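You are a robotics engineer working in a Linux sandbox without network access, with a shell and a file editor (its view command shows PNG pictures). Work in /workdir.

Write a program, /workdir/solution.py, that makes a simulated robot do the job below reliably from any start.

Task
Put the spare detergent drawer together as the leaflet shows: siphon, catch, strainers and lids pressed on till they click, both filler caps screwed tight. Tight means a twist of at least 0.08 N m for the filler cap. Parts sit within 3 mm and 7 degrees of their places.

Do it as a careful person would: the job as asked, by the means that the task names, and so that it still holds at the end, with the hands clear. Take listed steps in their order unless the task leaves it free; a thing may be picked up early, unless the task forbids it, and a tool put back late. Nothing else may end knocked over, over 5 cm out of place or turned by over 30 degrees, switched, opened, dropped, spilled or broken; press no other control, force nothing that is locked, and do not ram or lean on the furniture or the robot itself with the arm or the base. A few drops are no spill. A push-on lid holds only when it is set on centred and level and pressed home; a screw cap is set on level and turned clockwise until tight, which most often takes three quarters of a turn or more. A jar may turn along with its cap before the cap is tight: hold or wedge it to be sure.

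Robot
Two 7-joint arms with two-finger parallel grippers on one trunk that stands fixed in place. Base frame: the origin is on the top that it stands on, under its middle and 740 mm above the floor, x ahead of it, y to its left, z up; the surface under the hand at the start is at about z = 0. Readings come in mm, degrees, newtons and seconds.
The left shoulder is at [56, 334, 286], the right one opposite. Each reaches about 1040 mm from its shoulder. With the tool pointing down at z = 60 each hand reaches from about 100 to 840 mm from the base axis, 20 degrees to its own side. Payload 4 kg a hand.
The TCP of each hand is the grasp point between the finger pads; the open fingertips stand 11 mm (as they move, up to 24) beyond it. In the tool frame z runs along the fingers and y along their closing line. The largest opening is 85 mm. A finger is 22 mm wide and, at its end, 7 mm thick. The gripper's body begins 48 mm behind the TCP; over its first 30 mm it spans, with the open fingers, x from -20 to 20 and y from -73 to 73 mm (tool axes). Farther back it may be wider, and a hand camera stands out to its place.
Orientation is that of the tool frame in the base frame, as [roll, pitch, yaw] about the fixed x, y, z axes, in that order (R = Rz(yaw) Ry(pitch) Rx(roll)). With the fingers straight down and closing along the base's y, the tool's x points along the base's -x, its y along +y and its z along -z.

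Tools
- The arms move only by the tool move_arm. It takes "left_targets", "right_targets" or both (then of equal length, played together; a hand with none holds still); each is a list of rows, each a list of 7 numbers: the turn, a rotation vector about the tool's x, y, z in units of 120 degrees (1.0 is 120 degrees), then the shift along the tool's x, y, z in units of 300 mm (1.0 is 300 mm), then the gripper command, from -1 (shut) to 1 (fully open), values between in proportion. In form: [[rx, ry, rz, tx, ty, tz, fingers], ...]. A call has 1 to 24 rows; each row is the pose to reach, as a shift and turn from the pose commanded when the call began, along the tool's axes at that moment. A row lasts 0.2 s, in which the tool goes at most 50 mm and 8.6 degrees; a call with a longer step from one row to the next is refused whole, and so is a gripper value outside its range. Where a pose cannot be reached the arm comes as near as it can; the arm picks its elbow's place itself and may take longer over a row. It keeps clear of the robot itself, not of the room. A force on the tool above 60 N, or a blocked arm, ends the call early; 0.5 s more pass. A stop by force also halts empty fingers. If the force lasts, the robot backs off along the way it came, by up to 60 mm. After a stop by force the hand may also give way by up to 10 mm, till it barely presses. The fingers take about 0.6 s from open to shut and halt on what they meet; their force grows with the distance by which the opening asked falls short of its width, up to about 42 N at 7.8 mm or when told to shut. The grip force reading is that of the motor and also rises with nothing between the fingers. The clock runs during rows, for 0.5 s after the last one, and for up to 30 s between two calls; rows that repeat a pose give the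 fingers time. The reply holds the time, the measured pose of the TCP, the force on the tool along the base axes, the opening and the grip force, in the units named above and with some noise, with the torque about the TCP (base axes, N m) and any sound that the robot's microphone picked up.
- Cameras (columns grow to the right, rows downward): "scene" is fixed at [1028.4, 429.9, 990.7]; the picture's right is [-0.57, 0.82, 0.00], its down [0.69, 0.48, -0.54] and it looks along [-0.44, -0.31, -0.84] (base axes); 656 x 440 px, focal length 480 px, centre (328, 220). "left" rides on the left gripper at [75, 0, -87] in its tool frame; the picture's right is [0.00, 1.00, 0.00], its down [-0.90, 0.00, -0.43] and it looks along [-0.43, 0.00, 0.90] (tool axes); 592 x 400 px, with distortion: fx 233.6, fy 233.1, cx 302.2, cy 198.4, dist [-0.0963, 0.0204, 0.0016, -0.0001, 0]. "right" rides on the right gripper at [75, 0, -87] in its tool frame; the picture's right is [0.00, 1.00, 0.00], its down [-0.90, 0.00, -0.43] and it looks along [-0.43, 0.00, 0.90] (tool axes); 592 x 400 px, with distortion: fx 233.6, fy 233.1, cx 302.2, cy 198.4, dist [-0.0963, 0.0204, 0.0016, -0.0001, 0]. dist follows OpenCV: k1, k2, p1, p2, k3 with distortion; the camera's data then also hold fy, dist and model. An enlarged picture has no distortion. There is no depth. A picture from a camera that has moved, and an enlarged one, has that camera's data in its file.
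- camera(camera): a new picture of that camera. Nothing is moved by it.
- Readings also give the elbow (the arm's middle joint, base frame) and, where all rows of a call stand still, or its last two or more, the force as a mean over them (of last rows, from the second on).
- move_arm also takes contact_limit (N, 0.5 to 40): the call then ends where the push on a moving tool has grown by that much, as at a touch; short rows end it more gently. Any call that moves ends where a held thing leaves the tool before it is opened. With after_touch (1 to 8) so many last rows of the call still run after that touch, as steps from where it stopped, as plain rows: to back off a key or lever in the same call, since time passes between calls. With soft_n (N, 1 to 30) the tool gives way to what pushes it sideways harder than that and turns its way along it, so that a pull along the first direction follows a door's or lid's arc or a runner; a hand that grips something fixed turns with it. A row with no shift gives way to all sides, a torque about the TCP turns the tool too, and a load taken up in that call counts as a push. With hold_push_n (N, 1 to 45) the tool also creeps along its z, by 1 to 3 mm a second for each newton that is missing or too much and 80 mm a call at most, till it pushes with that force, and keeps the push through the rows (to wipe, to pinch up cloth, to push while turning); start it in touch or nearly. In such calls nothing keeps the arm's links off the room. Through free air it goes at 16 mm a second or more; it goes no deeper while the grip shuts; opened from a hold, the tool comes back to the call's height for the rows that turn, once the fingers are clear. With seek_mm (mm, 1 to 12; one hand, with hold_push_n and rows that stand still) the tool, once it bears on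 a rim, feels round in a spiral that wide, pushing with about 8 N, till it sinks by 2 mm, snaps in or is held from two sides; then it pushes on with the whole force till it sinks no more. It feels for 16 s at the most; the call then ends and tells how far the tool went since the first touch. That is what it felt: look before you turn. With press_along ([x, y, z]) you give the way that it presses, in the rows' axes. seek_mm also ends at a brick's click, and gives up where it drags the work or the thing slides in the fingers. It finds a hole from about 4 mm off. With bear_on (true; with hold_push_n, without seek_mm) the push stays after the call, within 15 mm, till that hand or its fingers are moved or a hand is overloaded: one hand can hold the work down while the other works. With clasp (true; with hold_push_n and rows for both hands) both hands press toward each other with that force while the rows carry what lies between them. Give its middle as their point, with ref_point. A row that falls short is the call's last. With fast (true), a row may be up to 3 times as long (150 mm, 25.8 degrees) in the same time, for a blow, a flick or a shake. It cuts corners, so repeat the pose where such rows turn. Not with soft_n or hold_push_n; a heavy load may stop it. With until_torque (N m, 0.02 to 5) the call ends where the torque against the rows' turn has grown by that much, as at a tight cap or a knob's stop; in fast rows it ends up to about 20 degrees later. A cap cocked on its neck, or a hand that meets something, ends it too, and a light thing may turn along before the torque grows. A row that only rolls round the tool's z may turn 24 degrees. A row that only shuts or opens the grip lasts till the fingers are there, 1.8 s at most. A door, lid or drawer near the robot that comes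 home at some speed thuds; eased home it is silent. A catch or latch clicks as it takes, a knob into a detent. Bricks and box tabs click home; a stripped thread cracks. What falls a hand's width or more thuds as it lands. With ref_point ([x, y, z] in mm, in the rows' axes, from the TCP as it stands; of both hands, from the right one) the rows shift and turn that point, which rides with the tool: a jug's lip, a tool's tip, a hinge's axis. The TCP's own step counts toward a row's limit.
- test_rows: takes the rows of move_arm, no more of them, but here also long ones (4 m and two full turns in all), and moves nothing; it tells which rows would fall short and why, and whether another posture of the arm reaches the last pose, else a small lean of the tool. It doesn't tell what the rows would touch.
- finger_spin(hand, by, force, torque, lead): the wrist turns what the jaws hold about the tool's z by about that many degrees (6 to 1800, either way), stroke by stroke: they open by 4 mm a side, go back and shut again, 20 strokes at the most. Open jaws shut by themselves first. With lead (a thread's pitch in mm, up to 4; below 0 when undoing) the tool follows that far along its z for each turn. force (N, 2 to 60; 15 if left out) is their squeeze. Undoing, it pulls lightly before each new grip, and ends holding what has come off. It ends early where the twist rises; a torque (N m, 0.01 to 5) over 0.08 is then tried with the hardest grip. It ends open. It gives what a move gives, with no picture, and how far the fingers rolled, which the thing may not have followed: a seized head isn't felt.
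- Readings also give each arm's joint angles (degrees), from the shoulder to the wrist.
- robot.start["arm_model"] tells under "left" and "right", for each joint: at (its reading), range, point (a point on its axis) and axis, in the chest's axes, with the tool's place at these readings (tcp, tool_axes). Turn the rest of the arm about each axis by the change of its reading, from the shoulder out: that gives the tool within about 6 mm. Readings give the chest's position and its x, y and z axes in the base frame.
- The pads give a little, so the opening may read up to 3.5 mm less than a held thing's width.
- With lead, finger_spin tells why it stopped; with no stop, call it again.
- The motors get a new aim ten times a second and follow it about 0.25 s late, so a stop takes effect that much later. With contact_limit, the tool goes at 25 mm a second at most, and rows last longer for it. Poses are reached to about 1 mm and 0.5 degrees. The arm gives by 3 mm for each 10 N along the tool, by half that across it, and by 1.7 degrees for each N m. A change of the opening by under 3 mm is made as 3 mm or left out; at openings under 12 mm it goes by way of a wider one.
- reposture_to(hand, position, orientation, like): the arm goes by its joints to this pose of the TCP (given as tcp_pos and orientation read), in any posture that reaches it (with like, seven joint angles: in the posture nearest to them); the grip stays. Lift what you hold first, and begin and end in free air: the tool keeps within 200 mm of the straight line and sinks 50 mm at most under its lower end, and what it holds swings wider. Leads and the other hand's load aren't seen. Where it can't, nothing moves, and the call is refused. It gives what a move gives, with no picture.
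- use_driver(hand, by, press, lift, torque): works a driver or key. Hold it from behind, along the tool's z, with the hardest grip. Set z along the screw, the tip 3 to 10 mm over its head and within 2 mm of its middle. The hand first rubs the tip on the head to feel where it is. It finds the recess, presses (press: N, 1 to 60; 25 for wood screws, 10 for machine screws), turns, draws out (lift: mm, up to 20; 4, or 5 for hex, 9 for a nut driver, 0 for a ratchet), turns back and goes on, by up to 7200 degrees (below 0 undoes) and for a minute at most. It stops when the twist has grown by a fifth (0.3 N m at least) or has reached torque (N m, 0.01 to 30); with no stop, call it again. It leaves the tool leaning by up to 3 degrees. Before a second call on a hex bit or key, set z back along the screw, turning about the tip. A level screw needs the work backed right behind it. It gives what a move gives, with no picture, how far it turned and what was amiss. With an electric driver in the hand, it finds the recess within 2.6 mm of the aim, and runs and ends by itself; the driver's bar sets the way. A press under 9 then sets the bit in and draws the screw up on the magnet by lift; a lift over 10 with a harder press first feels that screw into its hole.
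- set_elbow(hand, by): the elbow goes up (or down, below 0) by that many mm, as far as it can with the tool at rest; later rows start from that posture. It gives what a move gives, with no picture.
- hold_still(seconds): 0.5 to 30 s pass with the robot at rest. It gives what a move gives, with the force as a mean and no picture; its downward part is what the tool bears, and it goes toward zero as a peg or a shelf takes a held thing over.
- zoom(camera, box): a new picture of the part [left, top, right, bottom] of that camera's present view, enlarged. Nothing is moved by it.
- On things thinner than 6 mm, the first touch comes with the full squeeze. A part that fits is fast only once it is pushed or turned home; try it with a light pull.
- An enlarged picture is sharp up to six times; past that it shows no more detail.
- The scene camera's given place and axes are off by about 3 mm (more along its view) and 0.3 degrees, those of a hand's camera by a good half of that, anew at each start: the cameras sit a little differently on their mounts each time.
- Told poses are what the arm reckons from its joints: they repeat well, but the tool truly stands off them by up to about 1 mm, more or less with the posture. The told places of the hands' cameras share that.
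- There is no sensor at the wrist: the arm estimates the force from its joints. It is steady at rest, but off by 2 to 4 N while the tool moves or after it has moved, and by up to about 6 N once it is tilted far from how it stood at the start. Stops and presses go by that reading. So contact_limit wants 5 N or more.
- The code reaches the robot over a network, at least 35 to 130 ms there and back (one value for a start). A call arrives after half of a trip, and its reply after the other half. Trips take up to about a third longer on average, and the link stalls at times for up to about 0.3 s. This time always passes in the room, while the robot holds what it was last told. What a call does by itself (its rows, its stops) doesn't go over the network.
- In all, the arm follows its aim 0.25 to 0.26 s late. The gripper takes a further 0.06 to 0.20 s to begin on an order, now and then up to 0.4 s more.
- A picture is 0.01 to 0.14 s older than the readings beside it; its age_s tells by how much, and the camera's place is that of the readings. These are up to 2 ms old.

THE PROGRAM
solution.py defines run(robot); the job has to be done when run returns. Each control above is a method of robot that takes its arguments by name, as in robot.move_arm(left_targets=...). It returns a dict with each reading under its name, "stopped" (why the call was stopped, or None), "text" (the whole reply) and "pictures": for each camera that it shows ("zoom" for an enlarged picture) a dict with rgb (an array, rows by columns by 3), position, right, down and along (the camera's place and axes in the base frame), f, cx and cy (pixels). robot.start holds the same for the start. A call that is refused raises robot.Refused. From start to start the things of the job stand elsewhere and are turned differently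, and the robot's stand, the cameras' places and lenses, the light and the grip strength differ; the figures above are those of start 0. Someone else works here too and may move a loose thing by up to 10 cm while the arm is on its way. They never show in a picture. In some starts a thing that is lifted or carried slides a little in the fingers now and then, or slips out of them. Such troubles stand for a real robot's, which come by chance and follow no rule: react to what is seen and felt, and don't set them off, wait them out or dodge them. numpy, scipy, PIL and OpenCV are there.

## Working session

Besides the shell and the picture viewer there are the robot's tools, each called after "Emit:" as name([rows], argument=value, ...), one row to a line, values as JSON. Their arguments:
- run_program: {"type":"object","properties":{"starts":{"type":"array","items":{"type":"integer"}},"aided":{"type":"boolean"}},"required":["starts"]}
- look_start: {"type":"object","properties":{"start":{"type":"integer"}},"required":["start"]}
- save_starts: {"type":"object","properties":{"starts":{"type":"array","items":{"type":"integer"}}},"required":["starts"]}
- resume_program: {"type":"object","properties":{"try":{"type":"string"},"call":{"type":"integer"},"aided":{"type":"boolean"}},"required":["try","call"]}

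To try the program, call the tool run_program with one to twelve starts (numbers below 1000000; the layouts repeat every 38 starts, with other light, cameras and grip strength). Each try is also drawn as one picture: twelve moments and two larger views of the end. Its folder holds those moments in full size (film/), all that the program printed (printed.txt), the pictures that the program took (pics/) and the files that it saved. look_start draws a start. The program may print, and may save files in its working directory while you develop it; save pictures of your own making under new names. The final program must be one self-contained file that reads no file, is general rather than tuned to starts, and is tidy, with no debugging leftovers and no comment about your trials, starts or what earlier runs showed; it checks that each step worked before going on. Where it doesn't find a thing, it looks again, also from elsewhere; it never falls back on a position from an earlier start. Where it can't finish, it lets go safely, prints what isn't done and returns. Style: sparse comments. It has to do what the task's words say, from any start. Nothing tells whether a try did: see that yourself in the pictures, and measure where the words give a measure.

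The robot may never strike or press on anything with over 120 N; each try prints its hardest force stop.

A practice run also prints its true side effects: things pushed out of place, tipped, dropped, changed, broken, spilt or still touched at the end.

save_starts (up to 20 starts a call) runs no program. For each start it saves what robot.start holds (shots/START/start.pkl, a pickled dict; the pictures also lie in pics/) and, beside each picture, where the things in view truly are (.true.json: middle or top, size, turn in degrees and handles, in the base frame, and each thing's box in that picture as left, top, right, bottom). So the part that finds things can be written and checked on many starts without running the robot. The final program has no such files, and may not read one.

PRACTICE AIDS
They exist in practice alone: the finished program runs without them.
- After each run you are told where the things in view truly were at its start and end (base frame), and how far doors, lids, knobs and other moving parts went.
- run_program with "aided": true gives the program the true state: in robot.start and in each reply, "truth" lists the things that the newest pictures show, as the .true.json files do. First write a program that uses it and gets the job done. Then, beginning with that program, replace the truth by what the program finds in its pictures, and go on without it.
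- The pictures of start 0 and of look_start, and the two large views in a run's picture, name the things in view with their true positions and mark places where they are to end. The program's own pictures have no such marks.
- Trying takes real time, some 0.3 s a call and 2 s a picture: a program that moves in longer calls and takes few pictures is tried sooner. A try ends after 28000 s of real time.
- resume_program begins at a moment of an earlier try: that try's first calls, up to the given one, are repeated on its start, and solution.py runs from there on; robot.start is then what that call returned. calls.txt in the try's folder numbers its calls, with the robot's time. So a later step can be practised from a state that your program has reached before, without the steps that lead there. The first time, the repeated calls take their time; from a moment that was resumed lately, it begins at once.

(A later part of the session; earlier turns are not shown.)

View /workdir/v/a.png

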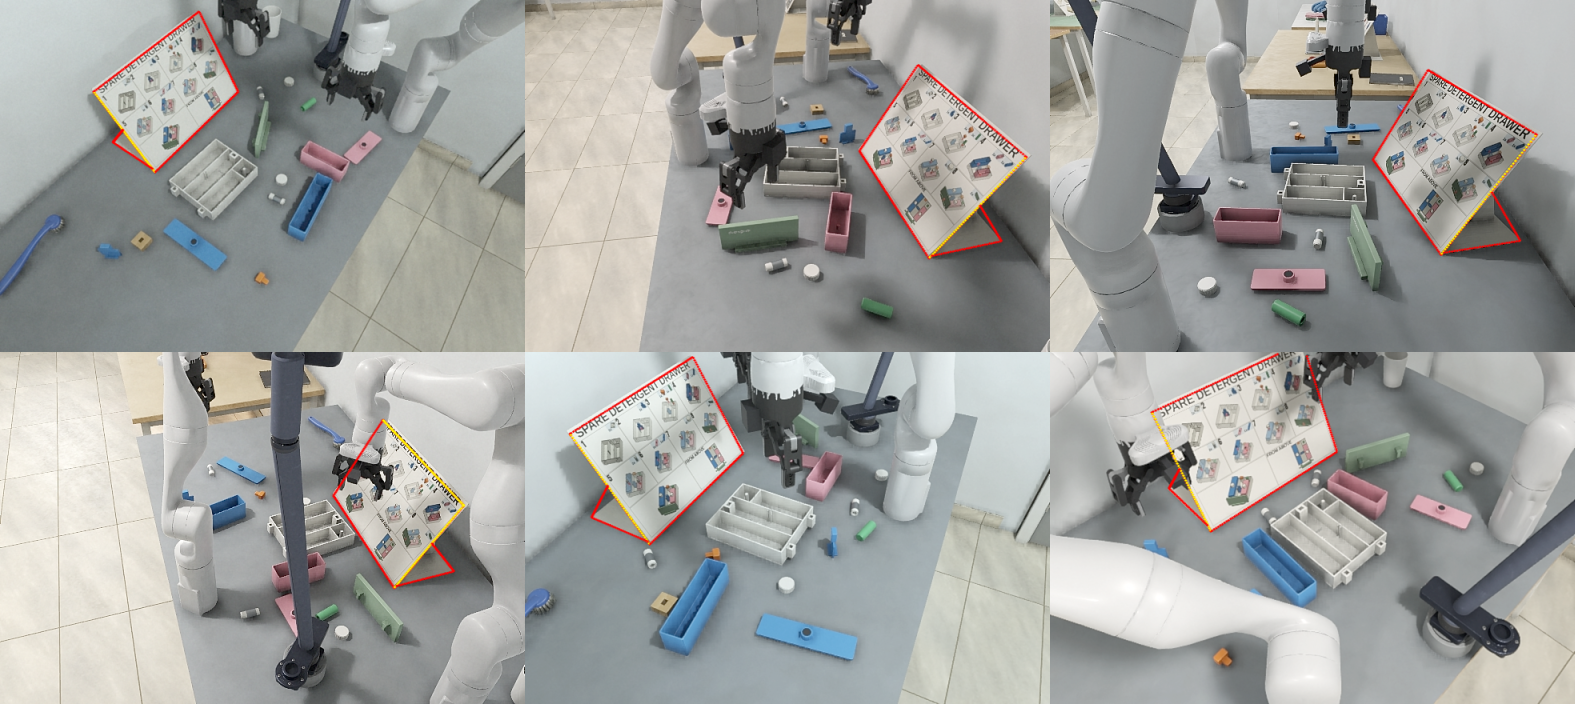

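```bash
cd /workdir && cat > src/b_parts.py <<'EOF'


# ---------------------------------------------------------------- the gripper and the things (mm)

def fingertip(opening):
    """How far the fingertips stand beyond the TCP."""
    return np.sqrt(57.5 ** 2 - (opening / 2 - 5.7) ** 2) - 33


def finger_spans(opening, play=0.0):
    """Boxes round the fingers and their links, as x, y and z spans with a safety margin."""
    tip, inner, outer = fingertip(opening), opening / 2, opening / 2 + play
    spans = [(22, (s * inner, s * (outer + thick)), (tip - 38, tip - short), margin)
             for s in (1, -1) for thick, short, margin in ((7.5, 0, 0.8), (13.5, 6.5, 0.8))]
    return spans + [(31, 2 * outer + 30, (tip - 44, tip - 36), 1.5), (36, 2 * outer + 66, (tip - 56, tip - 43), 2),
                    (40, min(146, 2 * outer + 90), (tip - 72, tip - 56), 3), (40, 146, (-97, tip - 72), 4)]


@functools.cache
def finger_shape(opening):
    return Shape([block(*span[:3]) for span in finger_spans(opening)], step=20)


@functools.cache
def gripper_boxes(opening, play=PLAY):
    spans = finger_spans(opening, play) + [
        (76, 84, (-185, -78), 3), ((37, 99), 30, (-125, -81), 5), ((-57, -30), 36, (-119, -80), 4),
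        ((33, 80), 92, (-162, -141), 5)]
    return Boxes(*zip(*(block(*span[:3]).box for span in spans)), [span[3] for span in spans])


def holds(across, width, patch, anchors, bites, angles=range(-165, 181, 15), cost=0.0, offset=0.0):
    """Grasps that close along an axis on a patch (u and z spans), the fingertips a bite past an anchor."""
    side = np.cross(Z, across)
    grid = np.array([u * side + z * Z for u, z in itertools.product(*(np.arange(a, b + 0.1) for a, b in patch))])
    for (u, z), bite, angle, way in itertools.product(anchors, bites, angles, (across, -across)):
        ahead = turn(across, angle) @ -Z
        R = np.c_[np.cross(way, ahead), way, ahead]
        tip = offset * across + u * side + z * Z + bite * ahead
        pad = (grid - tip) @ R
        pad = pad[(np.abs(pad[:, 0]) <= 11) & (pad[:, 2] <= 0) & (pad[:, 2] > -36)]
        span = np.linalg.norm(np.ptp(pad, axis=0)) if len(pad) else 0
        if span > 8:
            yield pose(R, tip - fingertip(width) * ahead), width, cost + 40 / span + 0.03 * abs(u)


class Grasps:
    """Tool poses in a thing's frame, with their widths and costs."""

    def __init__(self, rows):
        self.poses, self.widths, self.costs = (np.array(column) for column in zip(*rows))


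class Kind:
    """A sort of thing: shape, colour, symmetry about z, ways to lie (the usual one first) and grasps."""

    def __init__(self, shape, tint, turns=1, downs=(-Z,), grasps=(), coloured=None):
        self.shape, self.tint, self.turns, self.coloured = shape, tint, turns, coloured or shape
        self.symmetries = np.array([pose(turn(Z, 360 * k / turns)) for k in range(turns)])
        self.rests = [pose(aligned(unit(np.array(down, float)), -Z)) for down in downs]
        for rest in self.rests:
            rest[:2, 3] = -apply(rest, shape.middle)[:2]
            rest[2, 3] = max(solid.radius - apply(rest, solid.points)[:, 2].min() for solid in shape.solids)
        self.offered = grasps

    @functools.cached_property
    def grasps(self):
        return Grasps(row for row in itertools.chain(*self.offered)
                      if gripper_boxes(row[1] + 2).at(row[0]).gap(self.shape.boxes)[0] > 0)


def peg(x, y, top, tip, at=(0, 0)):
    return Solid(np.vstack([oblong(x, y, top, at), oblong(x, y, tip + 2, at), oblong(x - 2.4, y, tip, at)]))


def tray_kind():
    solids = [block(170, 200, (0, 3)), block((29, 83), (44.5, 47.5), (1, 45)), block(24, (80, 99), (1, 45)),
              lathe([(10, 1), (10, 36.5), (7, 38)], (56.25, 72.25))]
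    marks = [(oblong(12.8, 8.8, 45, (0, 89)), Z)]
    for s in (1, -1):
        solids += [block((85 * s, 82 * s), 200, (0, 45)), block(170, (100 * s, 97 * s), (0, 45)),
                   block((27.5 * s, 30.5 * s), 198, (1, 45)), block((46 * s, 64 * s), (-116, -99), (0, 40))]
        solids += [block((23.6 * s, 29 * s), y, (1, 43)) for y in ((-15.4, -12.6), (-7.4, -4.6))]
        marks.append((oblong(9.1, 9.1, 40, (55 * s, -108.1)), Z))
    return Kind(Shape(solids, marks), white)


def flap_kind():
    shape = Shape([block(38, 22, (0, 4), 1), block(54, 4, (0.5, 40), 0.5), block(24, 12, (40, 64), 1.5)], step=2)
    tilts = range(-60, 61, 15)
    return Kind(shape, blue, 2, (-Z, (0, -12, 1)), [
        holds(Y, 12, ((-11, 11), (41, 63)), [(0, 54)], (4, 9), tilts),
        holds(X, 24, ((-5, 5), (41, 63)), [(0, 54)], (-3, 4, 9), range(-90, 91, 15), 0.5)])


def catch_kind():
    shape = Shape([block(26, 18, (0, 16), 3), peg(12, 8, 1, -16)], step=1.5)
    return Kind(shape, orange, 2, (-Y, -X, Z, (0, -3, -1), (-7, 0, -3)), [
        holds(X, 26, ((-6, 6), (3, 13)), [(0, 8)], (1, 6)),
        holds(Y, 18, ((-10, 10), (3, 13)), [(0, 8)], (1, 6), cost=1),
        holds(X, 12, ((-4, 4), (-14, 0)), [(0, -13.5)], (7,), (-90, 90)),
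        holds(X, 12, ((-4, 4), (-14, 0)), [(0, -13.5)], (11,), (180,)),
        holds(Y, 8, ((-6, 6), (-16, 0)), [(0, -13.5)], (11,), (-90, 90, 180), 1)])


def tube_kind(diameter, length, tint, bands=()):
    profile = [(diameter, 0), (diameter, length - 2), (diameter - 4, length)]
    marks = [(circle(diameter, z), None) for z in bands] + [(circle(diameter / 2 + 1, 0), -Z)]
    ends = Shape([lathe([profile[0], (diameter, bands[0])]), lathe([(diameter, bands[1])] + profile[1:])]) if bands else None
    line, r = ((0, 0), (0, length - 2)), diameter / 2
    return Kind(Shape([lathe(profile)], marks, 1.5), tint, 24, (-Y, -Z, Z), [
        holds(X, diameter, line, [(0, length)], (16, 22), (-15, 0, 15)),
        holds(X, diameter, line, [(0, 0)], (16,), (180,)),
        holds(X, diameter, line, [(0, z) for z in (9, length / 2, length - 10)], (r - 9.5, r - 2),
              [s * a for s in (1, -1) for a in range(30, 151, 15)])], ends)


def tank_kind(length, tint):
    solids = [block(48, length - 2, (0, 3)), lathe([(8, 2), (8, 15.5), (6, 16.5)])]
    for s in (1, -1):
        solids += [block((25 * s, 22 * s), length - 2, (0, 60), 1.2),
                   block(48, (s * length / 2, s * (length / 2 - 3)), (0, 60), 1.2)]
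    sides, places = ((-45, 45), (0, 60)), (0, -length / 5, length / 5)
    return Kind(Shape(solids), tint, 2, (-Z, -X, Z), [
        holds(X, 50, sides, [(u, 60) for u in places], (9, 15), range(-45, 46, 15)),
        holds(X, 50, sides, [(u, 0) for u in places], (15,), (-150, 150, 180)),
        ((pose(turn(Y, angle), (0, u, 30)) @ pose(turn(Z, way), (0, 0, -10)) @ pose(turn(X, 0)), 60, 2.0)
         for u in () for angle in () for way in ())])


def lid_kind(length, tint):
    plug = np.vstack([oblong(43, length - 7, 6), oblong(43, length - 7, 2), oblong(39, length - 7, 0)])
    shape = Shape([block(50, length, (5, 9.6), 1), Solid(plug), lathe([(24, 6), (24, 21.3), (22, 22.3)])],
                  [(circle(18, 22.3), Z)])
    neck, tilts = ((0, 0), (10, 21)), range(-45, 46, 15)
    return Kind(shape, tint, 2, (-Z, Z, (-6, 0, 7)), [
        holds(Y, 24, neck, [(0, 22.3)], (1, 4, 7.5, 11), tilts),
        holds(X, 24, neck, [(0, 22.3)], (1, 4, 7.5, 11), tilts, 0.7),
        holds(X, 50, ((-70, 70), (6, 9)), [(u, 7.3) for u in (0, -40, 40)], (-3, 1, 5.5), cost=3)])


def cap_kind():
    shape = Shape([lathe([(34, 0), (34, 14), (30.4, 16)])], [(circle(25.5, 0), -Z)], 2)
    return Kind(shape, white, 24, (-Z, Z, -Y), [holds(X, 34, ((0, 0), (0, 14)), [(0, 8)], (-2, 2, 6))])


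def front_kind():
    solids = [block(180, (-12, 0), (0, 74), 2), block(112, (-26, -9), (0, 12), 2)]
    for x in (55, -55):
        solids += [block((x - 8, x + 8), (-2, 14), (39, 46), 0.8), peg(8, 8, 41, 18.3, (x, 9.3))]
    return Kind(Shape(solids), pale_green, 1, (-Z, (0, -62, 14), Y), [
        holds(Y, 12, ((-60, 60), (20, 73)), [(u, 74) for u in (0, -25, 25)], (20, 30), range(-45, 46, 15), offset=-6)])


def leaflet_kind():
    lean = turn(X, 63.1)
    panel = Solid(block(420, 297, 2).points @ lean.T + (0, -29.3, 133), axes=lean)
    prop = Solid([(x, y, z) for x in (-205, 205) for y, z in ((-94, 0), (96, 0), (-26, 130))], axes=lean)
    return Kind(Shape([panel, prop], step=8), white, coloured=Shape([panel], step=8))
EOF
sed -i 's/^import itertools/import functools\nimport itertools/; s/^SIGNS = .*/PLAY = 4.0  # mm by which each finger opens off a part/' src/a_geometry.py
cat > dev/truth.py <<'EOF'
NAMES={'detergent drawer tray':'tray','powder flap':'flap','drawer front':'front','detergent tank':'detergent tank','softener tank':'softener tank','siphon cap':'siphon','release catch':'catch','strainer':'strainer','detergent tank lid':'detergent lid','filler cap':'cap','softener tank lid':'softener lid','leaflet':'leaflet'}
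def true_pose(t,kind):
    R=turn(Z,t['yaw'])@turn(X,t['tilt'])
    n=NAMES[t['name']]
    if n in('siphon','strainer') and t['tilt']==90: R=turn(Z,t['yaw']+90)@turn(X,90)
    mid=kind.shape.middle.copy()
    return pose(R,np.array(t['centre'])-R@mid)
EOF
cat > t7.py <<'EOF'
from meas import *
from lay import things
white=blue=orange=pale_green=green=pink=None
exec(open('src/b_parts.py').read()); exec(open('dev/truth.py').read())
t0=time.time()
K={'tray':tray_kind(),'flap':flap_kind(),'front':front_kind(),'detergent tank':tank_kind(192,0),'softener tank':tank_kind(140,0),'siphon':tube_kind(22,60,0),'catch':catch_kind(),'strainer':tube_kind(18,48,0,(8,34)),'detergent lid':lid_kind(192,0),'softener lid':lid_kind(140,0),'cap':cap_kind(),'leaflet':leaflet_kind()}
print(time.time()-t0)
print({n:len(k.grasps.poses) for n,k in K.items() if k.offered},time.time()-t0)
S={};TB=[]
for i in range(38):
  for c in('scene','left','right'):
    d=load(f'shots/{i}/pics/000_{c}.png')
    if c!='scene':
        Km=np.array([[d['f'],0,d['cx']-.5],[0,d['fy'],d['cy']-.5],[0,0,1]]); d['rgb']=cv2.undistort(d['rgb'],Km,np.array(d['dist']))
    v=View(d); TT=[t for t in things(i) if t['name'] in NAMES]; items=[(K[NAMES[t['name']]].shape,true_pose(t,K[NAMES[t['name']]])) for t in TT]
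    tr=[T for t,(s,T) in zip(TT,items) if 'tray' in t['name']][0]
    P=tr[:3,3]+np.random.default_rng(0).uniform(-300,300,(3000,3))*(1,1,0); P=P[v.sees(P,items)]; px=v.project(P)[0]
    if c!='scene': px=px[px[:,1]<200]
    if len(px)<200: continue
    tb=np.median(v.colours(px[None])[0],0); TB.append(tb)
    for t,(sh,T) in zip(TT,items):
        n=NAMES[t['name']]; m=np.zeros(v.rgb.shape[:2],np.uint8)
        if v.project(apply(T,sh.corners))[1].min()<30: continue
        for s in K[n].coloured.solids: cv2.fillConvexPoly(m,cv2.convexHull(v.project(apply(T,s.points))[0].round().astype(np.int32)),1)
        m=cv2.erode(m,np.ones((3,3)))
        if c!='scene': m[200:]=0
        if m.sum()>8: 
            p=v.rgb[m>0]/tb; S.setdefault(n,[]).append(p[np.random.default_rng(0).integers(len(p),size=60)])
print('table',np.percentile(TB,[0,10,50,90,100],0))
im=np.zeros((3*330,4*390,3),np.uint8)
for k,(n,p) in enumerate(S.items()):
    p=np.vstack(p); l=np.log(p+.06); a=l[:,0]-l[:,1]; b=l[:,2]-l[:,1]
    print(n,np.percentile(p.max(1),[5,25,50,75,95]),np.median(a).round(2),np.median(b).round(2))
    ox,oy=k%4*390+195,k//4*330+165
    cv2.line(im,(ox-190,oy),(ox+190,oy),(70,70,70));cv2.line(im,(ox,oy-160),(ox,oy+160),(70,70,70)); cv2.circle(im,(ox,oy),100,(70,70,70)); cv2.circle(im,(ox,oy),25,(70,70,70)); cv2.putText(im,n,(ox-190,oy-145),0,.5,(255,255,255))
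    for x,y,q in zip(a,b,p): cv2.circle(im,(int(ox+100*x),int(oy-100*y)),1,tuple(float(z) for z in np.clip(q[::-1]*120,0,255)),-1)
cv2.imwrite('v/a.png',im)
EOF
python3 t7.py
```

```text
0.202223539352417
{'flap': 106, 'front': 48, 'detergent tank': 98, 'softener tank': 102, 'siphon': 190, 'catch': 204, 'strainer': 162, 'detergent lid': 224, 'softener lid': 268, 'cap': 82} 1.0805785655975342
table [[ 64.06  69.14  65.4 ]
 [ 80.55  86.41  83.55]
 [ 99.26 105.06 106.42]
 [118.44 124.67 125.22]
 [131.22 137.22 146.94]]
tray [0.48 0.91 1.28 1.58 1.96] 0.05 -0.06
flap [0.45 0.74 1.08 1.34 1.69] -0.51 0.37
front [0.46 0.83 1.06 1.3  1.6 ] -0.13 -0.19
detergent tank [0.34 0.67 0.97 1.24 1.68] -0.53 0.38
softener tank [0.43 0.8  1.17 1.52 1.92] 0.46 0.08
siphon [0.49 0.89 1.13 1.34 1.61] -0.47 -0.35
catch [0.81 1.36 1.75 1.98 2.31] 0.51 -0.69
strainer [0.6  0.92 1.33 1.83 2.22] 0.03 -0.02
detergent lid [0.56 1.4  1.64 1.79 1.99] -0.51 0.3
cap [0.65 1.28 1.86 2.07 2.35] 0.05 -0.03
softener lid [0.53 1.45 1.74 1.94 2.2 ] 0.38 0.07
leaflet [0.68 1.38 1.78 1.99 2.25] 0.05 -0.05
```

View /workdir/v/a.png

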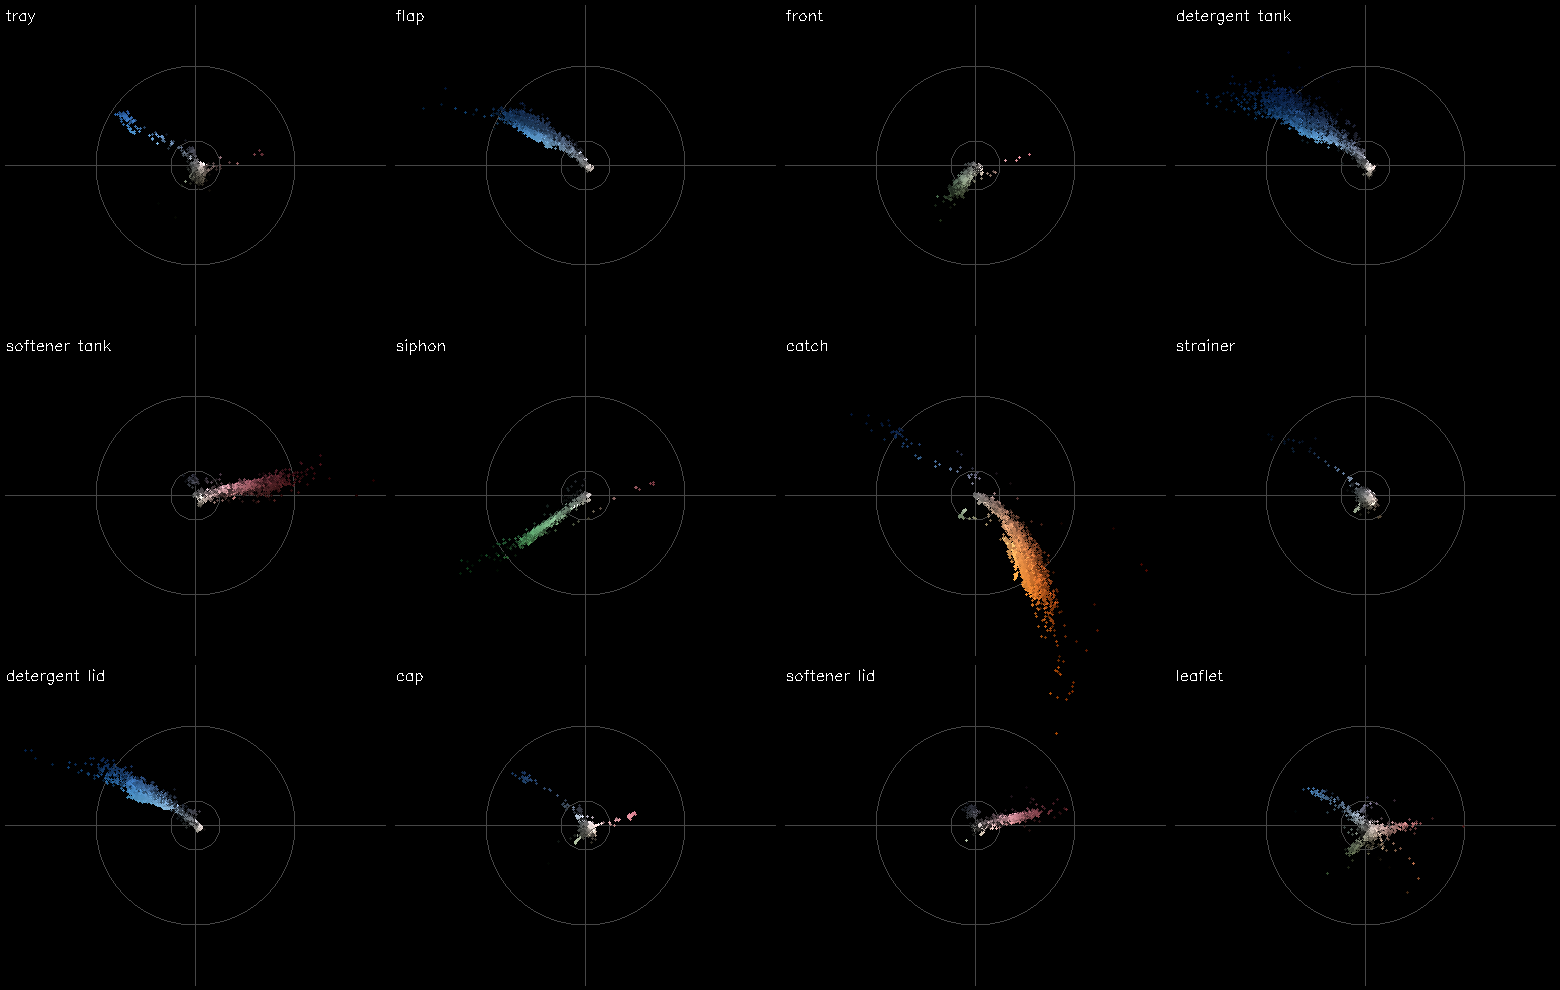

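```bash
cd /workdir && python3 - <<'EOF'
s=open('src/b_parts.py').read()
s=s.replace('''def holds(across, width, patch, anchors, bites, angles=range(-165, 181, 15), cost=0.0, offset=0.0):
    """Grasps that close along an axis on a patch (u and z spans), the fingertips a bite past an anchor."""
    side = np.cross(Z, across)
    grid = np.array([u * side + z * Z for u, z in itertools.product(*(np.arange(a, b + 0.1) for a, b in patch))])
    for (u, z), bite, angle, way in itertools.product(anchors, bites, angles, (across, -across)):
        ahead = turn(across, angle) @ -Z
        R = np.c_[np.cross(way, ahead), way, ahead]
        tip = offset * across + u * side + z * Z + bite * ahead
''','''def holds(across, width, patch, anchors, bites, angles=range(-165, 181, 15), cost=0.0, offset=0.0, up=Z):
    """Grasps that close along an axis on a patch (side and up spans), the fingertips a bite past an anchor."""
    side = np.cross(up, across)
    grid = np.array([u * side + v * up for u, v in itertools.product(*(np.arange(a, b + 0.1) for a, b in patch))])
    for (u, v), bite, angle, way in itertools.product(anchors, bites, angles, (across, -across)):
        ahead = turn(across, angle) @ -up
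        R = np.c_[np.cross(way, ahead), way, ahead]
        tip = offset * across + u * side + v * up + bite * ahead
''')
s=s.replace('''        ((pose(turn(Y, angle), (0, u, 30)) @ pose(turn(Z, way), (0, 0, -10)) @ pose(turn(X, 0)), 60, 2.0)
         for u in () for angle in () for way in ())])
''','''        *(holds(Z, 60, ((-45, 45), (22, 25)), [(u, 25) for u in places], (15,), (-30, 0, 30), 2, 30, up)
          for up in (X, -X))])
''')
s=s.replace('''        holds(Y, 12, ((-60, 60), (20, 73)), [(u, 74) for u in (0, -25, 25)], (20, 30), range(-45, 46, 15), offset=-6)])
''','''        holds(Y, 12, ((-60, 60), (20, 73)), [(u, 74) for u in (0, -25, 25)], (20, 30), range(-45, 46, 15), offset=-6),
        holds(Z, 74, ((-80, 80), (-10, -2)), [(u, -6) for u in (0, -28, 28)], (4, 10), (-30, 0, 30, -150, 150, 180),
              2, 37, Y)])
''')
s=s.replace('''class Grasps:''','''def chroma(rgb):
    logs = np.log(np.asarray(rgb, np.float32) + 6)
    return logs[..., 0] - logs[..., 1], logs[..., 2] - logs[..., 1]


def hue(angle, full, width):
    """How much pixels, balanced so that the table is grey 100, look like a colour (0 to 1)."""
    c, s = np.float32(np.cos(np.radians(angle))), np.float32(np.sin(np.radians(angle)))

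    def likeness(rgb):
        a, b = chroma(rgb)
        along, aside = a * c + b * s, b * c - a * s
        return np.clip(along / full, 0, 1) * np.exp(-(aside / (0.04 + width * np.abs(along))) ** 2)
    return likeness


def white(rgb):
    level = np.log(np.asarray(rgb, np.float32).mean(-1) / 70 + 0.01)
    return np.clip(level, 0, 1) * np.clip(2 - np.hypot(*chroma(rgb)) / 0.15, 0, 1)


blue, pink, orange = hue(146, 0.45, 0.25), hue(10, 0.3, 0.3), hue(-54, 0.65, 0.3)
green, pale_green = hue(217, 0.45, 0.2), hue(236, 0.18, 0.25)


class Grasps:''')
s+='''

class Thing:
    """A thing in the room. Its pose is kept relative to what bears it: a hand, another thing or the table."""

    def __init__(self, name, kind, parent=None, seat=(0, 0, 0), entry=0.0, joint='loose'):
        self.name, self.kind, self.shape = name, kind, kind.shape
        self.parent, self.seat, self.entry, self.joint = parent, pose(p=seat), entry, joint
        self.base = self.local = None
        self.fast = False

    @property
    def T(self):
        return self.local if self.base is None else self.base.T @ self.local

    @property
    def known(self):
        return self.local is not None

    @property
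    def middle(self):
        return apply(self.T, self.shape.middle)

    @property
    def home(self):
        return self.parent.T @ self.seat

    def put(self, T, base=None):
        self.base, self.local = base, T if base is None else inverse(base.T) @ T

    def forget(self):
        self.base = self.local = None
        self.fast = False


def the_things():
    """The leaflet, the tray and the parts in the leaflet's order; entry is how deep each goes into its seat."""
    tray, strainer, cap = Thing('tray', tray_kind()), tube_kind(18, 48, white, (8, 34)), cap_kind()
    sides = (('detergent', 192, blue, (-56.25, 0, 3)), ('softener', 140, pink, (56.25, -26.25, 3)))
    tanks = [Thing(f'{name} tank', tank_kind(length, tint), tray, seat, 42) for name, length, tint, seat in sides]
    lids = [Thing(f'{name} lid', lid_kind(length, tint), tank, (0, 0, 55), 5, 'click')
            for (name, length, tint, _), tank in zip(sides, tanks)]
    return Thing('leaflet', leaflet_kind()), tray, [
        Thing('powder flap', flap_kind(), tray, (0, -10, 3), 42),
        Thing('release catch', catch_kind(), tray, (0, 89, 45), 16, 'click'),
        Thing('siphon cap', tube_kind(22, 60, green), tray, (56.25, 72.25, 3), 35, 'click'),
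        *tanks,
        *(Thing(f'strainer of the {tank.name}', strainer, tank, (0, 0, 3), 13.5, 'click') for tank in tanks),
        *lids,
        *(Thing(f'filler cap of the {lid.name}', cap, lid, (0, 0, 9.6), 12.7, 'screw') for lid in lids),
        Thing('drawer front', front_kind(), tray, (0, -117.4, 1), 20.7)]
'''
open('src/b_parts.py','w').write(s)

s=open('src/d_arm.py').read()
s=s.replace('''    def room(self, q):''','''    def links(self, q):
        """Balls round the arm's links, and the tool poses."""
        points, _, T = self.forward(q)
        shoulder, elbow, wrist = points[:, 1], points[:, 3], points[:, 5]
        centres = ([shoulder + t * (elbow - shoulder) for t in np.linspace(0.35, 1, 6)]
                   + [elbow + t * (wrist - elbow) for t in np.linspace(1 / 6, 1, 6)]
                   + [wrist + d * T[:, :3, 2] for d in (45, 90)])
        return balls(np.stack(centres, 1), [62] * 6 + [54] * 6 + [48] * 2), T

    def room(self, q):''')
s=s.replace('''    def postures(self, T, swivel, flip_wrist=False):''','''    def postures(self, T, swivel):''')
s=s.replace('''        last = euler(wrist) * (1, -1, 1) + (np.pi, 0, np.pi) if flip_wrist else euler(wrist)
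        return wrap(np.degrees(np.c_[euler(upper), bend, last]) * self.sense)''','''        return wrap(np.degrees(np.c_[euler(upper), bend, euler(wrist)]) * self.sense)''')
open('src/d_arm.py','w').write(s)
EOF
cat > src/e_hand.py <<'EOF'


# ---------------------------------------------------------------- one hand of the robot

CAMERA = pose(np.c_[Y, turn(Y, -25.5) @ -X, turn(Y, -25.5) @ Z], (75, 0, -87))


class Trouble(Exception):
    """A step did not go as planned."""


class Hand:
    def __init__(self, robot, name):
        start = robot.start
        self.robot, self.name, self.other = robot, name, None
        self.arm = Arm(start['arm_model'][name], pose(np.array(start['chest axes']).T, start['chest position']))
        self.lens = start['pictures'][name]
        self.mount, self.balance = np.eye(4), np.ones(3)
        self.load, self.fingers = None, 1.0
        self.read(start)
        self.aim = self.T

    def read(self, reply):
        angles, position, self.q, self.opening, self.force = (
            np.array(reply[f'{self.name}_{key}'], float)
            for key in ('orientation', 'tcp_pos', 'joint angles', 'opening', 'force'))
        self.T = pose(Rotation.from_euler('xyz', angles, degrees=True).as_matrix(), position)

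    def call(self, tool, aim=None, **arguments):
        """Run a tool of the robot and keep track of the pose that it is commanded to."""
        try:
            reply = getattr(self.robot, tool)(**arguments)
        except self.robot.Refused as refusal:
            raise Trouble(f'{tool} was refused: {refusal}')
        self.read(reply)
        self.other.read(reply)
        self.aim = aim if aim is not None and not reply['stopped'] and self.is_at(aim, 1.5) else self.T
        return reply

    def is_at(self, T, slack):
        return np.linalg.norm(T[:3, 3] - self.T[:3, 3]) < slack and angle_between(T, self.T) < slack

    def rows(self, T, step=40.0, stay=0):
        change = inverse(self.aim) @ T
        swing = Rotation.from_matrix(change[:3, :3]).as_rotvec(degrees=True)
        count = int(max(np.linalg.norm(change[:3, 3]) / step, np.linalg.norm(swing) / 7)) + 1
        shares = np.minimum(np.arange(1, min(count + stay, 24) + 1) / min(count, 24), 1)
        return [[*map(float, share * np.r_[swing / 120, change[:3, 3] / 300]), self.fingers] for share in shares]

    def feel(self, T, step=40.0, stay=0, **options):
        """A straight move that may end early."""
        return self.call('move_arm', T, **{f'{self.name}_targets': self.rows(T, step, stay)}, **options)

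    def move(self, T, step=40.0, **options):
        self.expect(self.feel(T, step, **options), T)

    def expect(self, reply, T):
        if reply['stopped'] or not self.is_at(T, 4):
            raise Trouble(f'the {self.name} hand did not arrive: {reply["stopped"] or "out of reach"}')

    def set_fingers(self, opening):
        self.fingers = float(np.clip(opening / 42.5 - 1, -1, 1))

    def grip(self, opening):
        self.set_fingers(opening)
        return self.feel(self.aim)

    def swing(self, goal):
        """Go to a posture on a straight line in joint space, in pieces that keep the tool near its chord."""
        shares = np.linspace(0, 1, 9)[:, None]
        path = self.q + shares * (goal - self.q)
        tools = self.arm.forward(path)[2]
        places = tools[:, :3, 3]
        bow = np.linalg.norm(places - places[0] - shares * (places[-1] - places[0]), axis=1).max()
        if bow > 150 or places[:, 2].min() < places[[0, -1], 2].min() - 30:
            self.swing(path[4])
            return self.swing(goal)
        angles = Rotation.from_matrix(tools[-1, :3, :3]).as_euler('xyz', degrees=True)
        self.expect(self.call('reposture_to', tools[-1], hand=self.name, position=places[-1].tolist(),
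                              orientation=angles.tolist(), like=goal.tolist()), tools[-1])

    def boxes(self):
        """The gripper and its load, in the tool frame."""
        gripper = gripper_boxes(int(min(max(self.opening, 0), 85)))
        return gripper + self.load.shape.boxes.at(self.load.local, 2) if self.load else gripper

    def body(self, q):
        links, T = self.arm.links(q)
        return links + self.boxes().at(T)

    def blockers(self):
        held = [(self.load.shape, self.load.T)] if self.load else []
        return [(finger_shape(int(min(max(self.opening, 0), 85))), self.T)] + held

    def look(self, points=None):
        """A picture from the hand's camera, enlarged round some points or whole."""
        size = np.array(self.lens['rgb'].shape[1::-1], float)
        low, high = np.zeros(2), size
        if points is not None:
            local = apply(inverse(self.T @ CAMERA @ self.mount), points)
            flat = np.clip(local[:, :2] / np.maximum(local[:, 2:], 1), -1.4, 1.4)
            r2 = (flat ** 2).sum(1, keepdims=True)
            bent = flat * (1 + self.lens['dist'][0] * r2 + self.lens['dist'][1] * r2 ** 2)
            pixels = np.clip(bent * self.lens['f'] + (self.lens['cx'], self.lens['cy']), 0, size)
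            half = size / 2 * max((np.ptp(pixels, axis=0) / size).max(), 1 / 6)
            middle = np.clip((pixels.min(0) + pixels.max(0)) / 2, half, size - half)
            low, high = middle - half, middle + half
        picture = self.robot.zoom(camera=self.name, box=np.r_[low, high].round(1).tolist())['pictures']['zoom']
        view = View(picture, self.mount, balance=self.balance)
        self.T = view.told @ inverse(CAMERA)
        view.blockers = self.blockers()[:1] + self.other.blockers()[:1]
        return view
EOF
cat > src/f_plan.py <<'EOF'


# ---------------------------------------------------------------- free space and routes

TRAVEL = 98.0  # height that clears every part
SWIVELS = np.array([-50.0, -30, -15, 0, 15, 30, 50])


def lowest(boxes):
    return -boxes.beyond(-Z[None])[:, 0]


class Room:
    """What is known to stand in the way."""

    def __init__(self, hands, leaflet, things):
        self.hands, self.leaflet, self.things = hands, leaflet, things
        self.clutter = []
        lean = turn(Y, -13.8)
        columns = [block((x - 50, x + 50), (y - 50, y + 50), (0, 335)) for x, y, _ in (h.arm.shoulder for h in hands)]
        mast = [block((-110, 65), 96, (0, 98)), block((-230, -50), 160, (720, 920)),
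                Solid(block(56, 56, (0, 680)).points @ lean.T + (-14, 0, 90), axes=lean)]
        self.fixtures = Boxes(*zip(*(solid.box for solid in columns + mast)))
        self.floor_plan = np.empty((0, 2))
        for hand in hands:
            self.widen(hand.arm.shoulder[None], 110)
            self.widen(hand.body(hand.q).poses[0, :, :3, 3], 75)

    def widen(self, points, radius):
        """Walls lie outside the convex outline of all that stands in the room."""
        discs = (points[:, None, :2] + circle(2 * radius, 0, sides=12)[:, :2]).reshape(-1, 2)
        hull = ConvexHull(np.r_[self.floor_plan, discs])
        self.floor_plan = hull.points[hull.vertices]
        self.walls = np.c_[hull.equations[:, :2], np.zeros(len(hull.equations))], -hull.equations[:, 2]

    def wall_gap(self, boxes):
        return (self.walls[1] - boxes.beyond(self.walls[0])).min(1)

    def tall(self):
        return self.fixtures + self.leaflet.shape.boxes.at(self.leaflet.T, 6) if self.leaflet.known else self.fixtures

    def obstacles(self, without=None):
        standing = [t for t in self.things if t.known and t is not without and t.base not in self.hands]
        return sum([t.shape.boxes.at(t.T) for t in standing] + self.clutter, self.tall())

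    def gap(self, hand, q, fixed):
        body = hand.body(q)
        return np.minimum.reduce([body.gap(fixed), self.wall_gap(body) + 15, lowest(body) - 70])

    def other_arm(self, hand, margin):
        body = hand.other.body(hand.other.q)
        return Boxes(body.poses[0], body.half, body.margin + margin)

    def postures(self, hand, tools, ends=None):
        """Cost and joint angles of the best posture for each tool pose, from which its end can be reached."""
        arm, count = hand.arm, len(tools)
        swivel = np.tile(SWIVELS, count)
        cost, q = 0.012 * np.abs(swivel), None
        for T in (tools,) if ends is None else (ends, tools):
            last, q = q, arm.postures(np.repeat(T, len(SWIVELS), 0), swivel)
            room = np.minimum(arm.room(q), np.minimum(q[:, 3], np.abs(q[:, 5])) - 10)
            cost += np.where(room < 6, np.inf, 0.004 * np.maximum(24 - room, 0) ** 2)
            cost[np.abs(q - (q if last is None else last))[:, 3:].max(1) > 60] = np.inf
            live = np.flatnonzero(np.isfinite(cost))
            if len(live):
                links = arm.links(q[live])[0]
                gap = np.minimum.reduce([links.gap(self.tall()), self.wall_gap(links), lowest(links) - 80])
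                cost[live] += np.where(gap < 0, np.inf, 0.03 * (20 - gap))
        cost += 0.004 * np.abs(q - hand.q).max(1)
        best = cost.reshape(count, -1).argmin(1) + len(SWIVELS) * np.arange(count)
        return cost[best], q[best]

    def route(self, hand, goal):
        """Postures to pass through on the way to the goal, or None: a lazy search over via points."""
        arm, fixed = hand.arm, self.obstacles() + self.other_arm(hand, 15)
        ends = np.array([hand.q, goal])
        end_gaps, end_tools = self.gap(hand, ends, fixed), arm.forward(ends)[2]
        random = np.random.default_rng(0)
        raised = [arm.follow(ends, shifted(end_tools, height * Z), 6)[0] for height in (60, 150, 280)]
        between = ends[0] + random.uniform(size=(150, 1)) * (ends[1] - ends[0])
        between += random.normal(size=(150, 7)) * (20, 15, 15, 20, 20, 20, 15) - (0, 10, 0, 15, 0, 0, 0)
        vias = np.vstack(raised + [ends * (1, 0, 1, 0.8, 1, 1, 1), between])
        nodes = np.r_[ends, vias[(arm.room(vias) > 5) & (self.gap(hand, vias, fixed) > 14)][:45]]
        lengths = np.abs(nodes[:, None] - nodes).max(-1) + 20
        checked = set()

        def is_clear(a, b):
            path = nodes[a] + np.linspace(0, 1, int(lengths[a, b] / 1.5))[:, None] * (nodes[b] - nodes[a])
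            away = np.linalg.norm(arm.forward(path)[2][:, None, :3, 3] - end_tools[:, :3, 3], axis=-1)
            return (self.gap(hand, path, fixed) > np.minimum(14, (end_gaps - 2 + 0.15 * away).min(1))).all()

        while len(checked) < 200:
            before, chain = dijkstra(lengths, indices=0, return_predecessors=True)[1], [1]
            if before[1] < 0:
                break
            while chain[0]:
                chain.insert(0, before[chain[0]])
            for a, b in zip(chain, chain[1:]):
                if (a, b) not in checked:
                    checked.add((a, b))
                    if not is_clear(a, b):
                        lengths[a, b] = lengths[b, a] = 0
                        break
            else:
                return nodes[chain[1:]]
        return None

    def refuges(self, hand, avoid):
        """High postures of a hand that keep well away from some boxes, the nearest first."""
        random = np.random.default_rng(0)
        q = hand.q + random.normal(size=(900, 7)) * (45, 0, 0, 0, 0, 0, 0)
        q += random.uniform(size=(900, 7)) * (np.array([0, 0, 0, 25, 0, 70, 0]) - q) * (0, 1, 1, 1, 1, 1, 0)
        body = hand.body(q)
        good = (hand.arm.room(q) > 10) & (self.gap(hand, q, self.tall()) > 15) & (lowest(body) > 200)
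        cost = np.abs(q - hand.q).max(1) - 0.4 * body.gap(avoid, 150.0)
        good &= body.gap(avoid, 60.0) > 50
        return q[good][np.argsort(cost[good])]


# ---------------------------------------------------------------- choosing grasps

class Offers:
    """For each grasp of a thing at a pose: what it costs a hand, over all symmetric turns of the thing."""

    def __init__(self, room, hand, thing, T, grasps, tilt_cost=0.025, most_tilt=61):
        turns = T @ thing.kind.symmetries
        tools = turns[:, None] @ grasps.poses
        tilt = np.degrees(np.arccos(np.clip(-tools[..., 2, 2], -1, 1)))
        cost, rise = np.where(tilt < most_tilt, tilt_cost * tilt, np.inf), np.zeros(tilt.shape)
        obstacles = room.obstacles(thing)
        foot = lowest(thing.shape.boxes.at(turns)).max()
        for width in np.unique(grasps.widths):
            live = np.nonzero(np.isfinite(cost) & (grasps.widths == width))
            if len(live[0]):
                gripper = gripper_boxes(width).at(tools[live])
                low = lowest(gripper)
                gap = np.minimum(gripper.gap(obstacles), room.wall_gap(gripper))
                cost[live] += np.where((gap < 0) | (low < 0.2), np.inf, 1.5 * np.exp(-np.abs(gap) / 2.5))
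                rise[live] = TRAVEL - np.minimum(low, foot)
        live, self.q = np.nonzero(np.isfinite(cost)), np.zeros(cost.shape + (7,))
        if len(live[0]):
            extra, self.q[live] = room.postures(hand, shifted(tools[live], rise[live][:, None] * Z), tools[live])
            cost[live] += extra
        best = cost.argmin(0), np.arange(len(grasps.poses))
        self.hand, self.grasps, self.cost = hand, grasps, cost[best]
        self.turn, self.rise, self.q = thing.kind.symmetries[best[0]], rise[best], self.q[best]


class Leg:
    """The next stretch of a part's way: which hand and grasp, and where it goes from there."""

    def __init__(self, cost, take, index, give=None, target=None, meeting=None):
        self.cost, self.take, self.index, self.give = cost, take, index, give
        self.target, self.meeting = target, meeting


class Planner:
    """Finds a way to a part's seat: straight, by way of the other hand, or by way of the table."""

    HANDOVER, RELAY = 7.0, 12.0

    def __init__(self, room, part):
        self.room, self.part = room, part
        self.seats = {hand: self.at_seat(hand, part.kind.grasps) for hand in room.hands}

    def at_seat(self, hand, grasps):
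        return Offers(self.room, hand, self.part, self.part.home, grasps, 0.08, 5 if self.part.joint == 'screw' else 50)

    def at_rest(self, T):
        offers = [Offers(self.room, hand, self.part, T, self.part.kind.grasps) for hand in self.room.hands]
        for offer in offers:
            offer.cost = offer.cost + offer.grasps.costs
        return offers

    def in_hand(self, hand):
        """The grasp that a hand truly has, as an offer."""
        grasps = Grasps([(inverse(self.part.local), int(round(hand.opening)), 0.0)])
        return [types.SimpleNamespace(hand=hand, grasps=grasps, cost=np.zeros(1))]

    def next_leg(self):
        part = self.part
        takes = self.in_hand(part.base) if part.base in self.room.hands else self.at_rest(part.T)
        if not any(np.isfinite(take.cost).any() for take in takes):
            raise Trouble(f'neither hand can take the {part.name} where it lies')
        best = self.onward(takes, True)
        least = min(take.cost.min() for take in takes)
        if best is None or best.cost > least + self.RELAY + 8:
            best = min(filter(None, [best, *self.relays(takes)]), key=lambda leg: leg.cost, default=None)
        if best is None:
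            raise Trouble(f'there is no way to bring the {part.name} to its place')
        return best

    def onward(self, takes, with_meeting):
        """The best leg that goes straight to the seat or into the other hand."""
        legs = []
        for take in takes:
            own = take.grasps is not self.part.kind.grasps
            give = self.at_seat(take.hand, take.grasps) if own else self.seats[take.hand]
            cost = take.cost + give.cost + 0.5 * take.grasps.costs
            legs.append(Leg(cost.min(), take, cost.argmin(), give))
        best = min(legs, key=lambda leg: leg.cost)
        pairs = sorted((pair for take in takes for pair in self.pairs(take)), key=lambda pair: pair[0])
        for cost, take, index, grasp, width in pairs[:10]:
            if cost >= best.cost:
                break
            meeting = self.meeting(take, index, grasp, width) if with_meeting else True
            if meeting:
                return Leg(cost, take, index, meeting=meeting)
        return best if np.isfinite(best.cost) else None

    def pairs(self, take):
        """Grasps for the two hands that leave each other room."""
        seat, turns = self.seats[take.hand.other], self.part.kind.symmetries
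        turns = turns[::max(1, len(turns) // 4)]
        second = seat.cost + 1.5 * seat.grasps.costs
        for j in np.argsort(second)[:8]:
            for i in np.argsort(take.cost)[:24]:
                if np.isfinite(take.cost[i] + second[j]):
                    grasps, width = turns @ seat.grasps.poses[j], seat.grasps.widths[j]
                    fixed = gripper_boxes(take.grasps.widths[i]).at(take.grasps.poses[i])
                    gap = gripper_boxes(width).at(grasps).gap(fixed)
                    for k in np.flatnonzero(gap > 1.5):
                        cost = self.HANDOVER + take.cost[i] + second[j] + 3 * np.exp(-gap[k] / 4)
                        yield cost, take, i, grasps[k], width

    def meeting(self, take, index, grasp, width):
        """Postures in which the second hand can come to its grasp on the part that the first one holds."""
        room, first, second = self.room, take.hand, take.hand.other
        own = take.grasps.poses[index]
        turns = Rotation.random(2500, random_state=0).as_matrix()
        turns = turns[((turns @ own[:3, 2])[:, 2] < -0.1) & ((turns @ grasp[:3, 2])[:, 2] < -0.1)]
        if not len(turns):
            return None
        held = np.tile(np.eye(4), (len(turns), 1, 1))
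        held[:, :3, :3] = turns
        held[:, :3, 3] = np.random.default_rng(0).uniform((170, -180, 150), (460, 180, 300), (len(turns), 3))
        giving, taking = held @ own, held @ grasp
        cost_a, qa = room.postures(first, giving, giving @ pose(p=-70 * Z))
        cost_b, qb = room.postures(second, taking @ pose(p=-70 * Z), taking)
        cost, obstacles = cost_a + cost_b + 0.01 * held[:, 2, 3], room.obstacles(self.part)
        for k in np.argsort(cost)[:60]:
            a = gripper_boxes(take.grasps.widths[index]).at(giving[k]) + self.part.shape.boxes.at(held[k])
            b = gripper_boxes(width).at(taking[k])
            links_a, links_b = first.arm.links(qa[k])[0], second.arm.links(qb[k])[0]
            apart = min(links_b.gap(Boxes(links_a.poses[0], links_a.half, links_a.margin) + a), links_a.gap(b))
            if np.isfinite(cost[k]) and min(apart, (a + b).gap(obstacles), lowest(a + b) - 85, room.wall_gap(a + b)) > 15:
                return types.SimpleNamespace(giving=giving[k], first=qa[k], second=qb[k], grasp=grasp, width=width)
        return None

    def relays(self, takes):
        """Legs that set the part down on a free spot from which it is easier to go on."""
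        room, part = self.room, self.part
        footprint = Delaunay(np.array([h.arm.shoulder[:2] for h in room.hands]
                                      + [t.first_seen[:2] for t in room.things if hasattr(t, 'first_seen')]))
        spots = np.array(list(itertools.product(range(120, 640, 20), range(-440, 441, 20), [0])), float)
        spots = spots[footprint.find_simplex(spots[:, :2]) >= 0]
        space = balls(spots[:, None] + 20 * Z, 0).gap(room.obstacles(part), 150.0) - part.shape.reach
        far = np.max([np.linalg.norm(spots - hand.arm.shoulder * (1, 1, 0), axis=1) for hand in room.hands], 0)
        worth = np.where(space > -0.5 * part.shape.reach, np.minimum(space, 70) - 0.4 * np.maximum(far - 480, 0), -np.inf)
        lying = min(part.kind.rests, key=lambda rest: np.abs(rest[2, :3] @ part.kind.symmetries[:, :3, :3]
                                                             - part.T[2, :3]).sum(1).min())
        for _ in range(3):
            spot = spots[worth.argmax()]
            worth[np.linalg.norm(spots - spot, axis=1) < 110] = -np.inf
            for rest in (lying, *(r for r in part.kind.rests if r[2, 2] > 0.99 and r is not lying)):
                for yaw in range(0, 360 // part.kind.turns if rest[2, 2] > 0.99 else 360, 60):
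                    T = pose(turn(Z, yaw), spot) @ rest
                    if part.shape.boxes.at(T).gap(room.obstacles(part))[0] > 12:
                        yield self.relay(takes, T)

    def relay(self, takes, T):
        legs = []
        for take in takes:
            give = Offers(self.room, take.hand, self.part, T, take.grasps)
            cost = take.cost + give.cost + self.RELAY
            legs.append(Leg(cost.min(), take, cost.argmin(), give, T))
        leg = min(legs, key=lambda leg: leg.cost)
        rest = self.onward(self.at_rest(T), False) if np.isfinite(leg.cost) else None
        if rest:
            leg.cost += rest.cost
            return leg
        return None
EOF
sed -i 's/^import itertools$/import itertools\nimport types/; s/^from scipy.spatial import ConvexHull/from scipy.sparse.csgraph import dijkstra\nfrom scipy.spatial import ConvexHull, Delaunay/' src/a_geometry.py
cat > dev/lib.py <<'EOF'
import glob,json,pickle,sys,time,os
os.chdir('/workdir'); sys.path.insert(0,'/workdir')
SRC=''.join(open(f).read() for f in sorted(glob.glob('src/*.py')))
open('/tmp/all.py','w').write(SRC); exec(compile(SRC,'/tmp/all.py','exec'))
exec(open('dev/truth.py').read())
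from ortho import load
from mont import mont
from lay import things as truth_of
np.set_printoptions(precision=2,suppress=True,linewidth=170)
def draw(view,items,sc=1,gam=.7,others=()):
    im=(255*(np.clip(view.rgb,0,255)/255)**gam).astype(np.uint8)[:,:,::-1].copy()
    im=cv2.resize(im,None,fx=sc,fy=sc,interpolation=cv2.INTER_CUBIC)
    for shape,T in items:
        at,al,out,ln,rim=shape.edges_from(apply(inverse(T),view.eye)); at=apply(T,at)
        if not len(at): continue
        s=view.sees(at,others); px=(view.project(at[s])[0]+.5)*sc-.5
        for (u,v),r in zip(px,rim[s]): cv2.circle(im,(int(u*16),int(v*16)),12,(0,0,255) if r else (0,255,255),-1,cv2.LINE_AA,4)
    return im
EOF
cat >> dev/truth.py <<'EOF'
def from_truth(TT,leaflet,tray,parts):
    key={'detergent drawer tray':'tray','detergent tank lid':'detergent lid','softener tank lid':'softener lid'}
    for t in TT:
        if t['name'] not in NAMES: continue
        n=key.get(t['name'],t['name'])
        for p in [leaflet,tray]+parts:
            if p.name.startswith(n) and not p.known: p.put(true_pose(t,p.kind)); p.first_seen=p.middle; break
EOF
cat > t8.py <<'EOF'
exec(open('dev/lib.py').read())
class R: pass
for i in map(int,sys.argv[1:]):
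    r=R(); r.start=pickle.load(open(f'shots/{i}/start.pkl','rb'))
    H=[Hand(r,'left'),Hand(r,'right')]; H[0].other,H[1].other=H[1],H[0]
    leaflet,tray,parts=the_things(); from_truth(truth_of(i),leaflet,tray,parts)
    room=Room(H,leaflet,[tray]+parts)
    room.widen(np.array([p.middle for p in parts if p.known]),130); room.widen(apply(leaflet.T,leaflet.shape.corners),1)
    for b in truth_of(i):
        if b['name'] in('catch block','dish brush'): room.clutter.append(Shape([block(*b['size'])]).boxes.at(pose(turn(Z,b['yaw']),b['centre'])))
    out=[]; t0=time.time()
    tilt=lambda T:int(round(np.degrees(np.arccos(min(1,-T[2,2])))))
    for p in parts:
        if not p.known: out.append('?'); p.put(p.home,p.parent); continue
        s=''
        try:
            for k in range(4):
                leg=Planner(room,p).next_leg(); h=leg.take.hand; g=leg.take.grasps.poses[leg.index]
                s+=h.name[0].upper()+str(tilt(p.T@leg.take.turn[leg.index]@g))
                if leg.meeting: s+='h'+str(tilt(p.home@leg.meeting.grasp)); break
                if leg.target is not None: s+='r'+str(tilt(leg.target@leg.give.turn[leg.index]@g))+','; p.put(leg.target); continue
                s+='>'+str(tilt(p.home@g)); break
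            s+=f'({leg.cost:.0f})'
        except Trouble as e: s+='!!'+str(e)[:9]
        out.append(s); p.put(p.home,p.parent)
    print(i,' '.join(out),f'{time.time()-t0:.0f}s',flush=True)
EOF
export OPENBLAS_NUM_THREADS=1; python3 t8.py 22 0 5
```

```text
22 L0>0(4) R0h0(17) L15h0(15) L0>0(4) R0>0(4) R0h0(15) R0h0(15) R0>0(9) L0>0(9) L0>0(8) !!neither h R0>0(4) 9s
0 R45>45(11) !!neither h R0h0(15) L0>0(6) L0>0(5) L0h0(16) L0h0(15) !!neither h R0>0(9) L0>0(8) L0>0(8) R15>15(5) 7s
5 R0>0(4) R0h0(17) R45>45(14) L0>0(5) R0>0(5) L45r45,L0h0(14) R21h0(19) R0>0(8) R0>0(13) R0>0(7) ? R0>0(3) 14s
```

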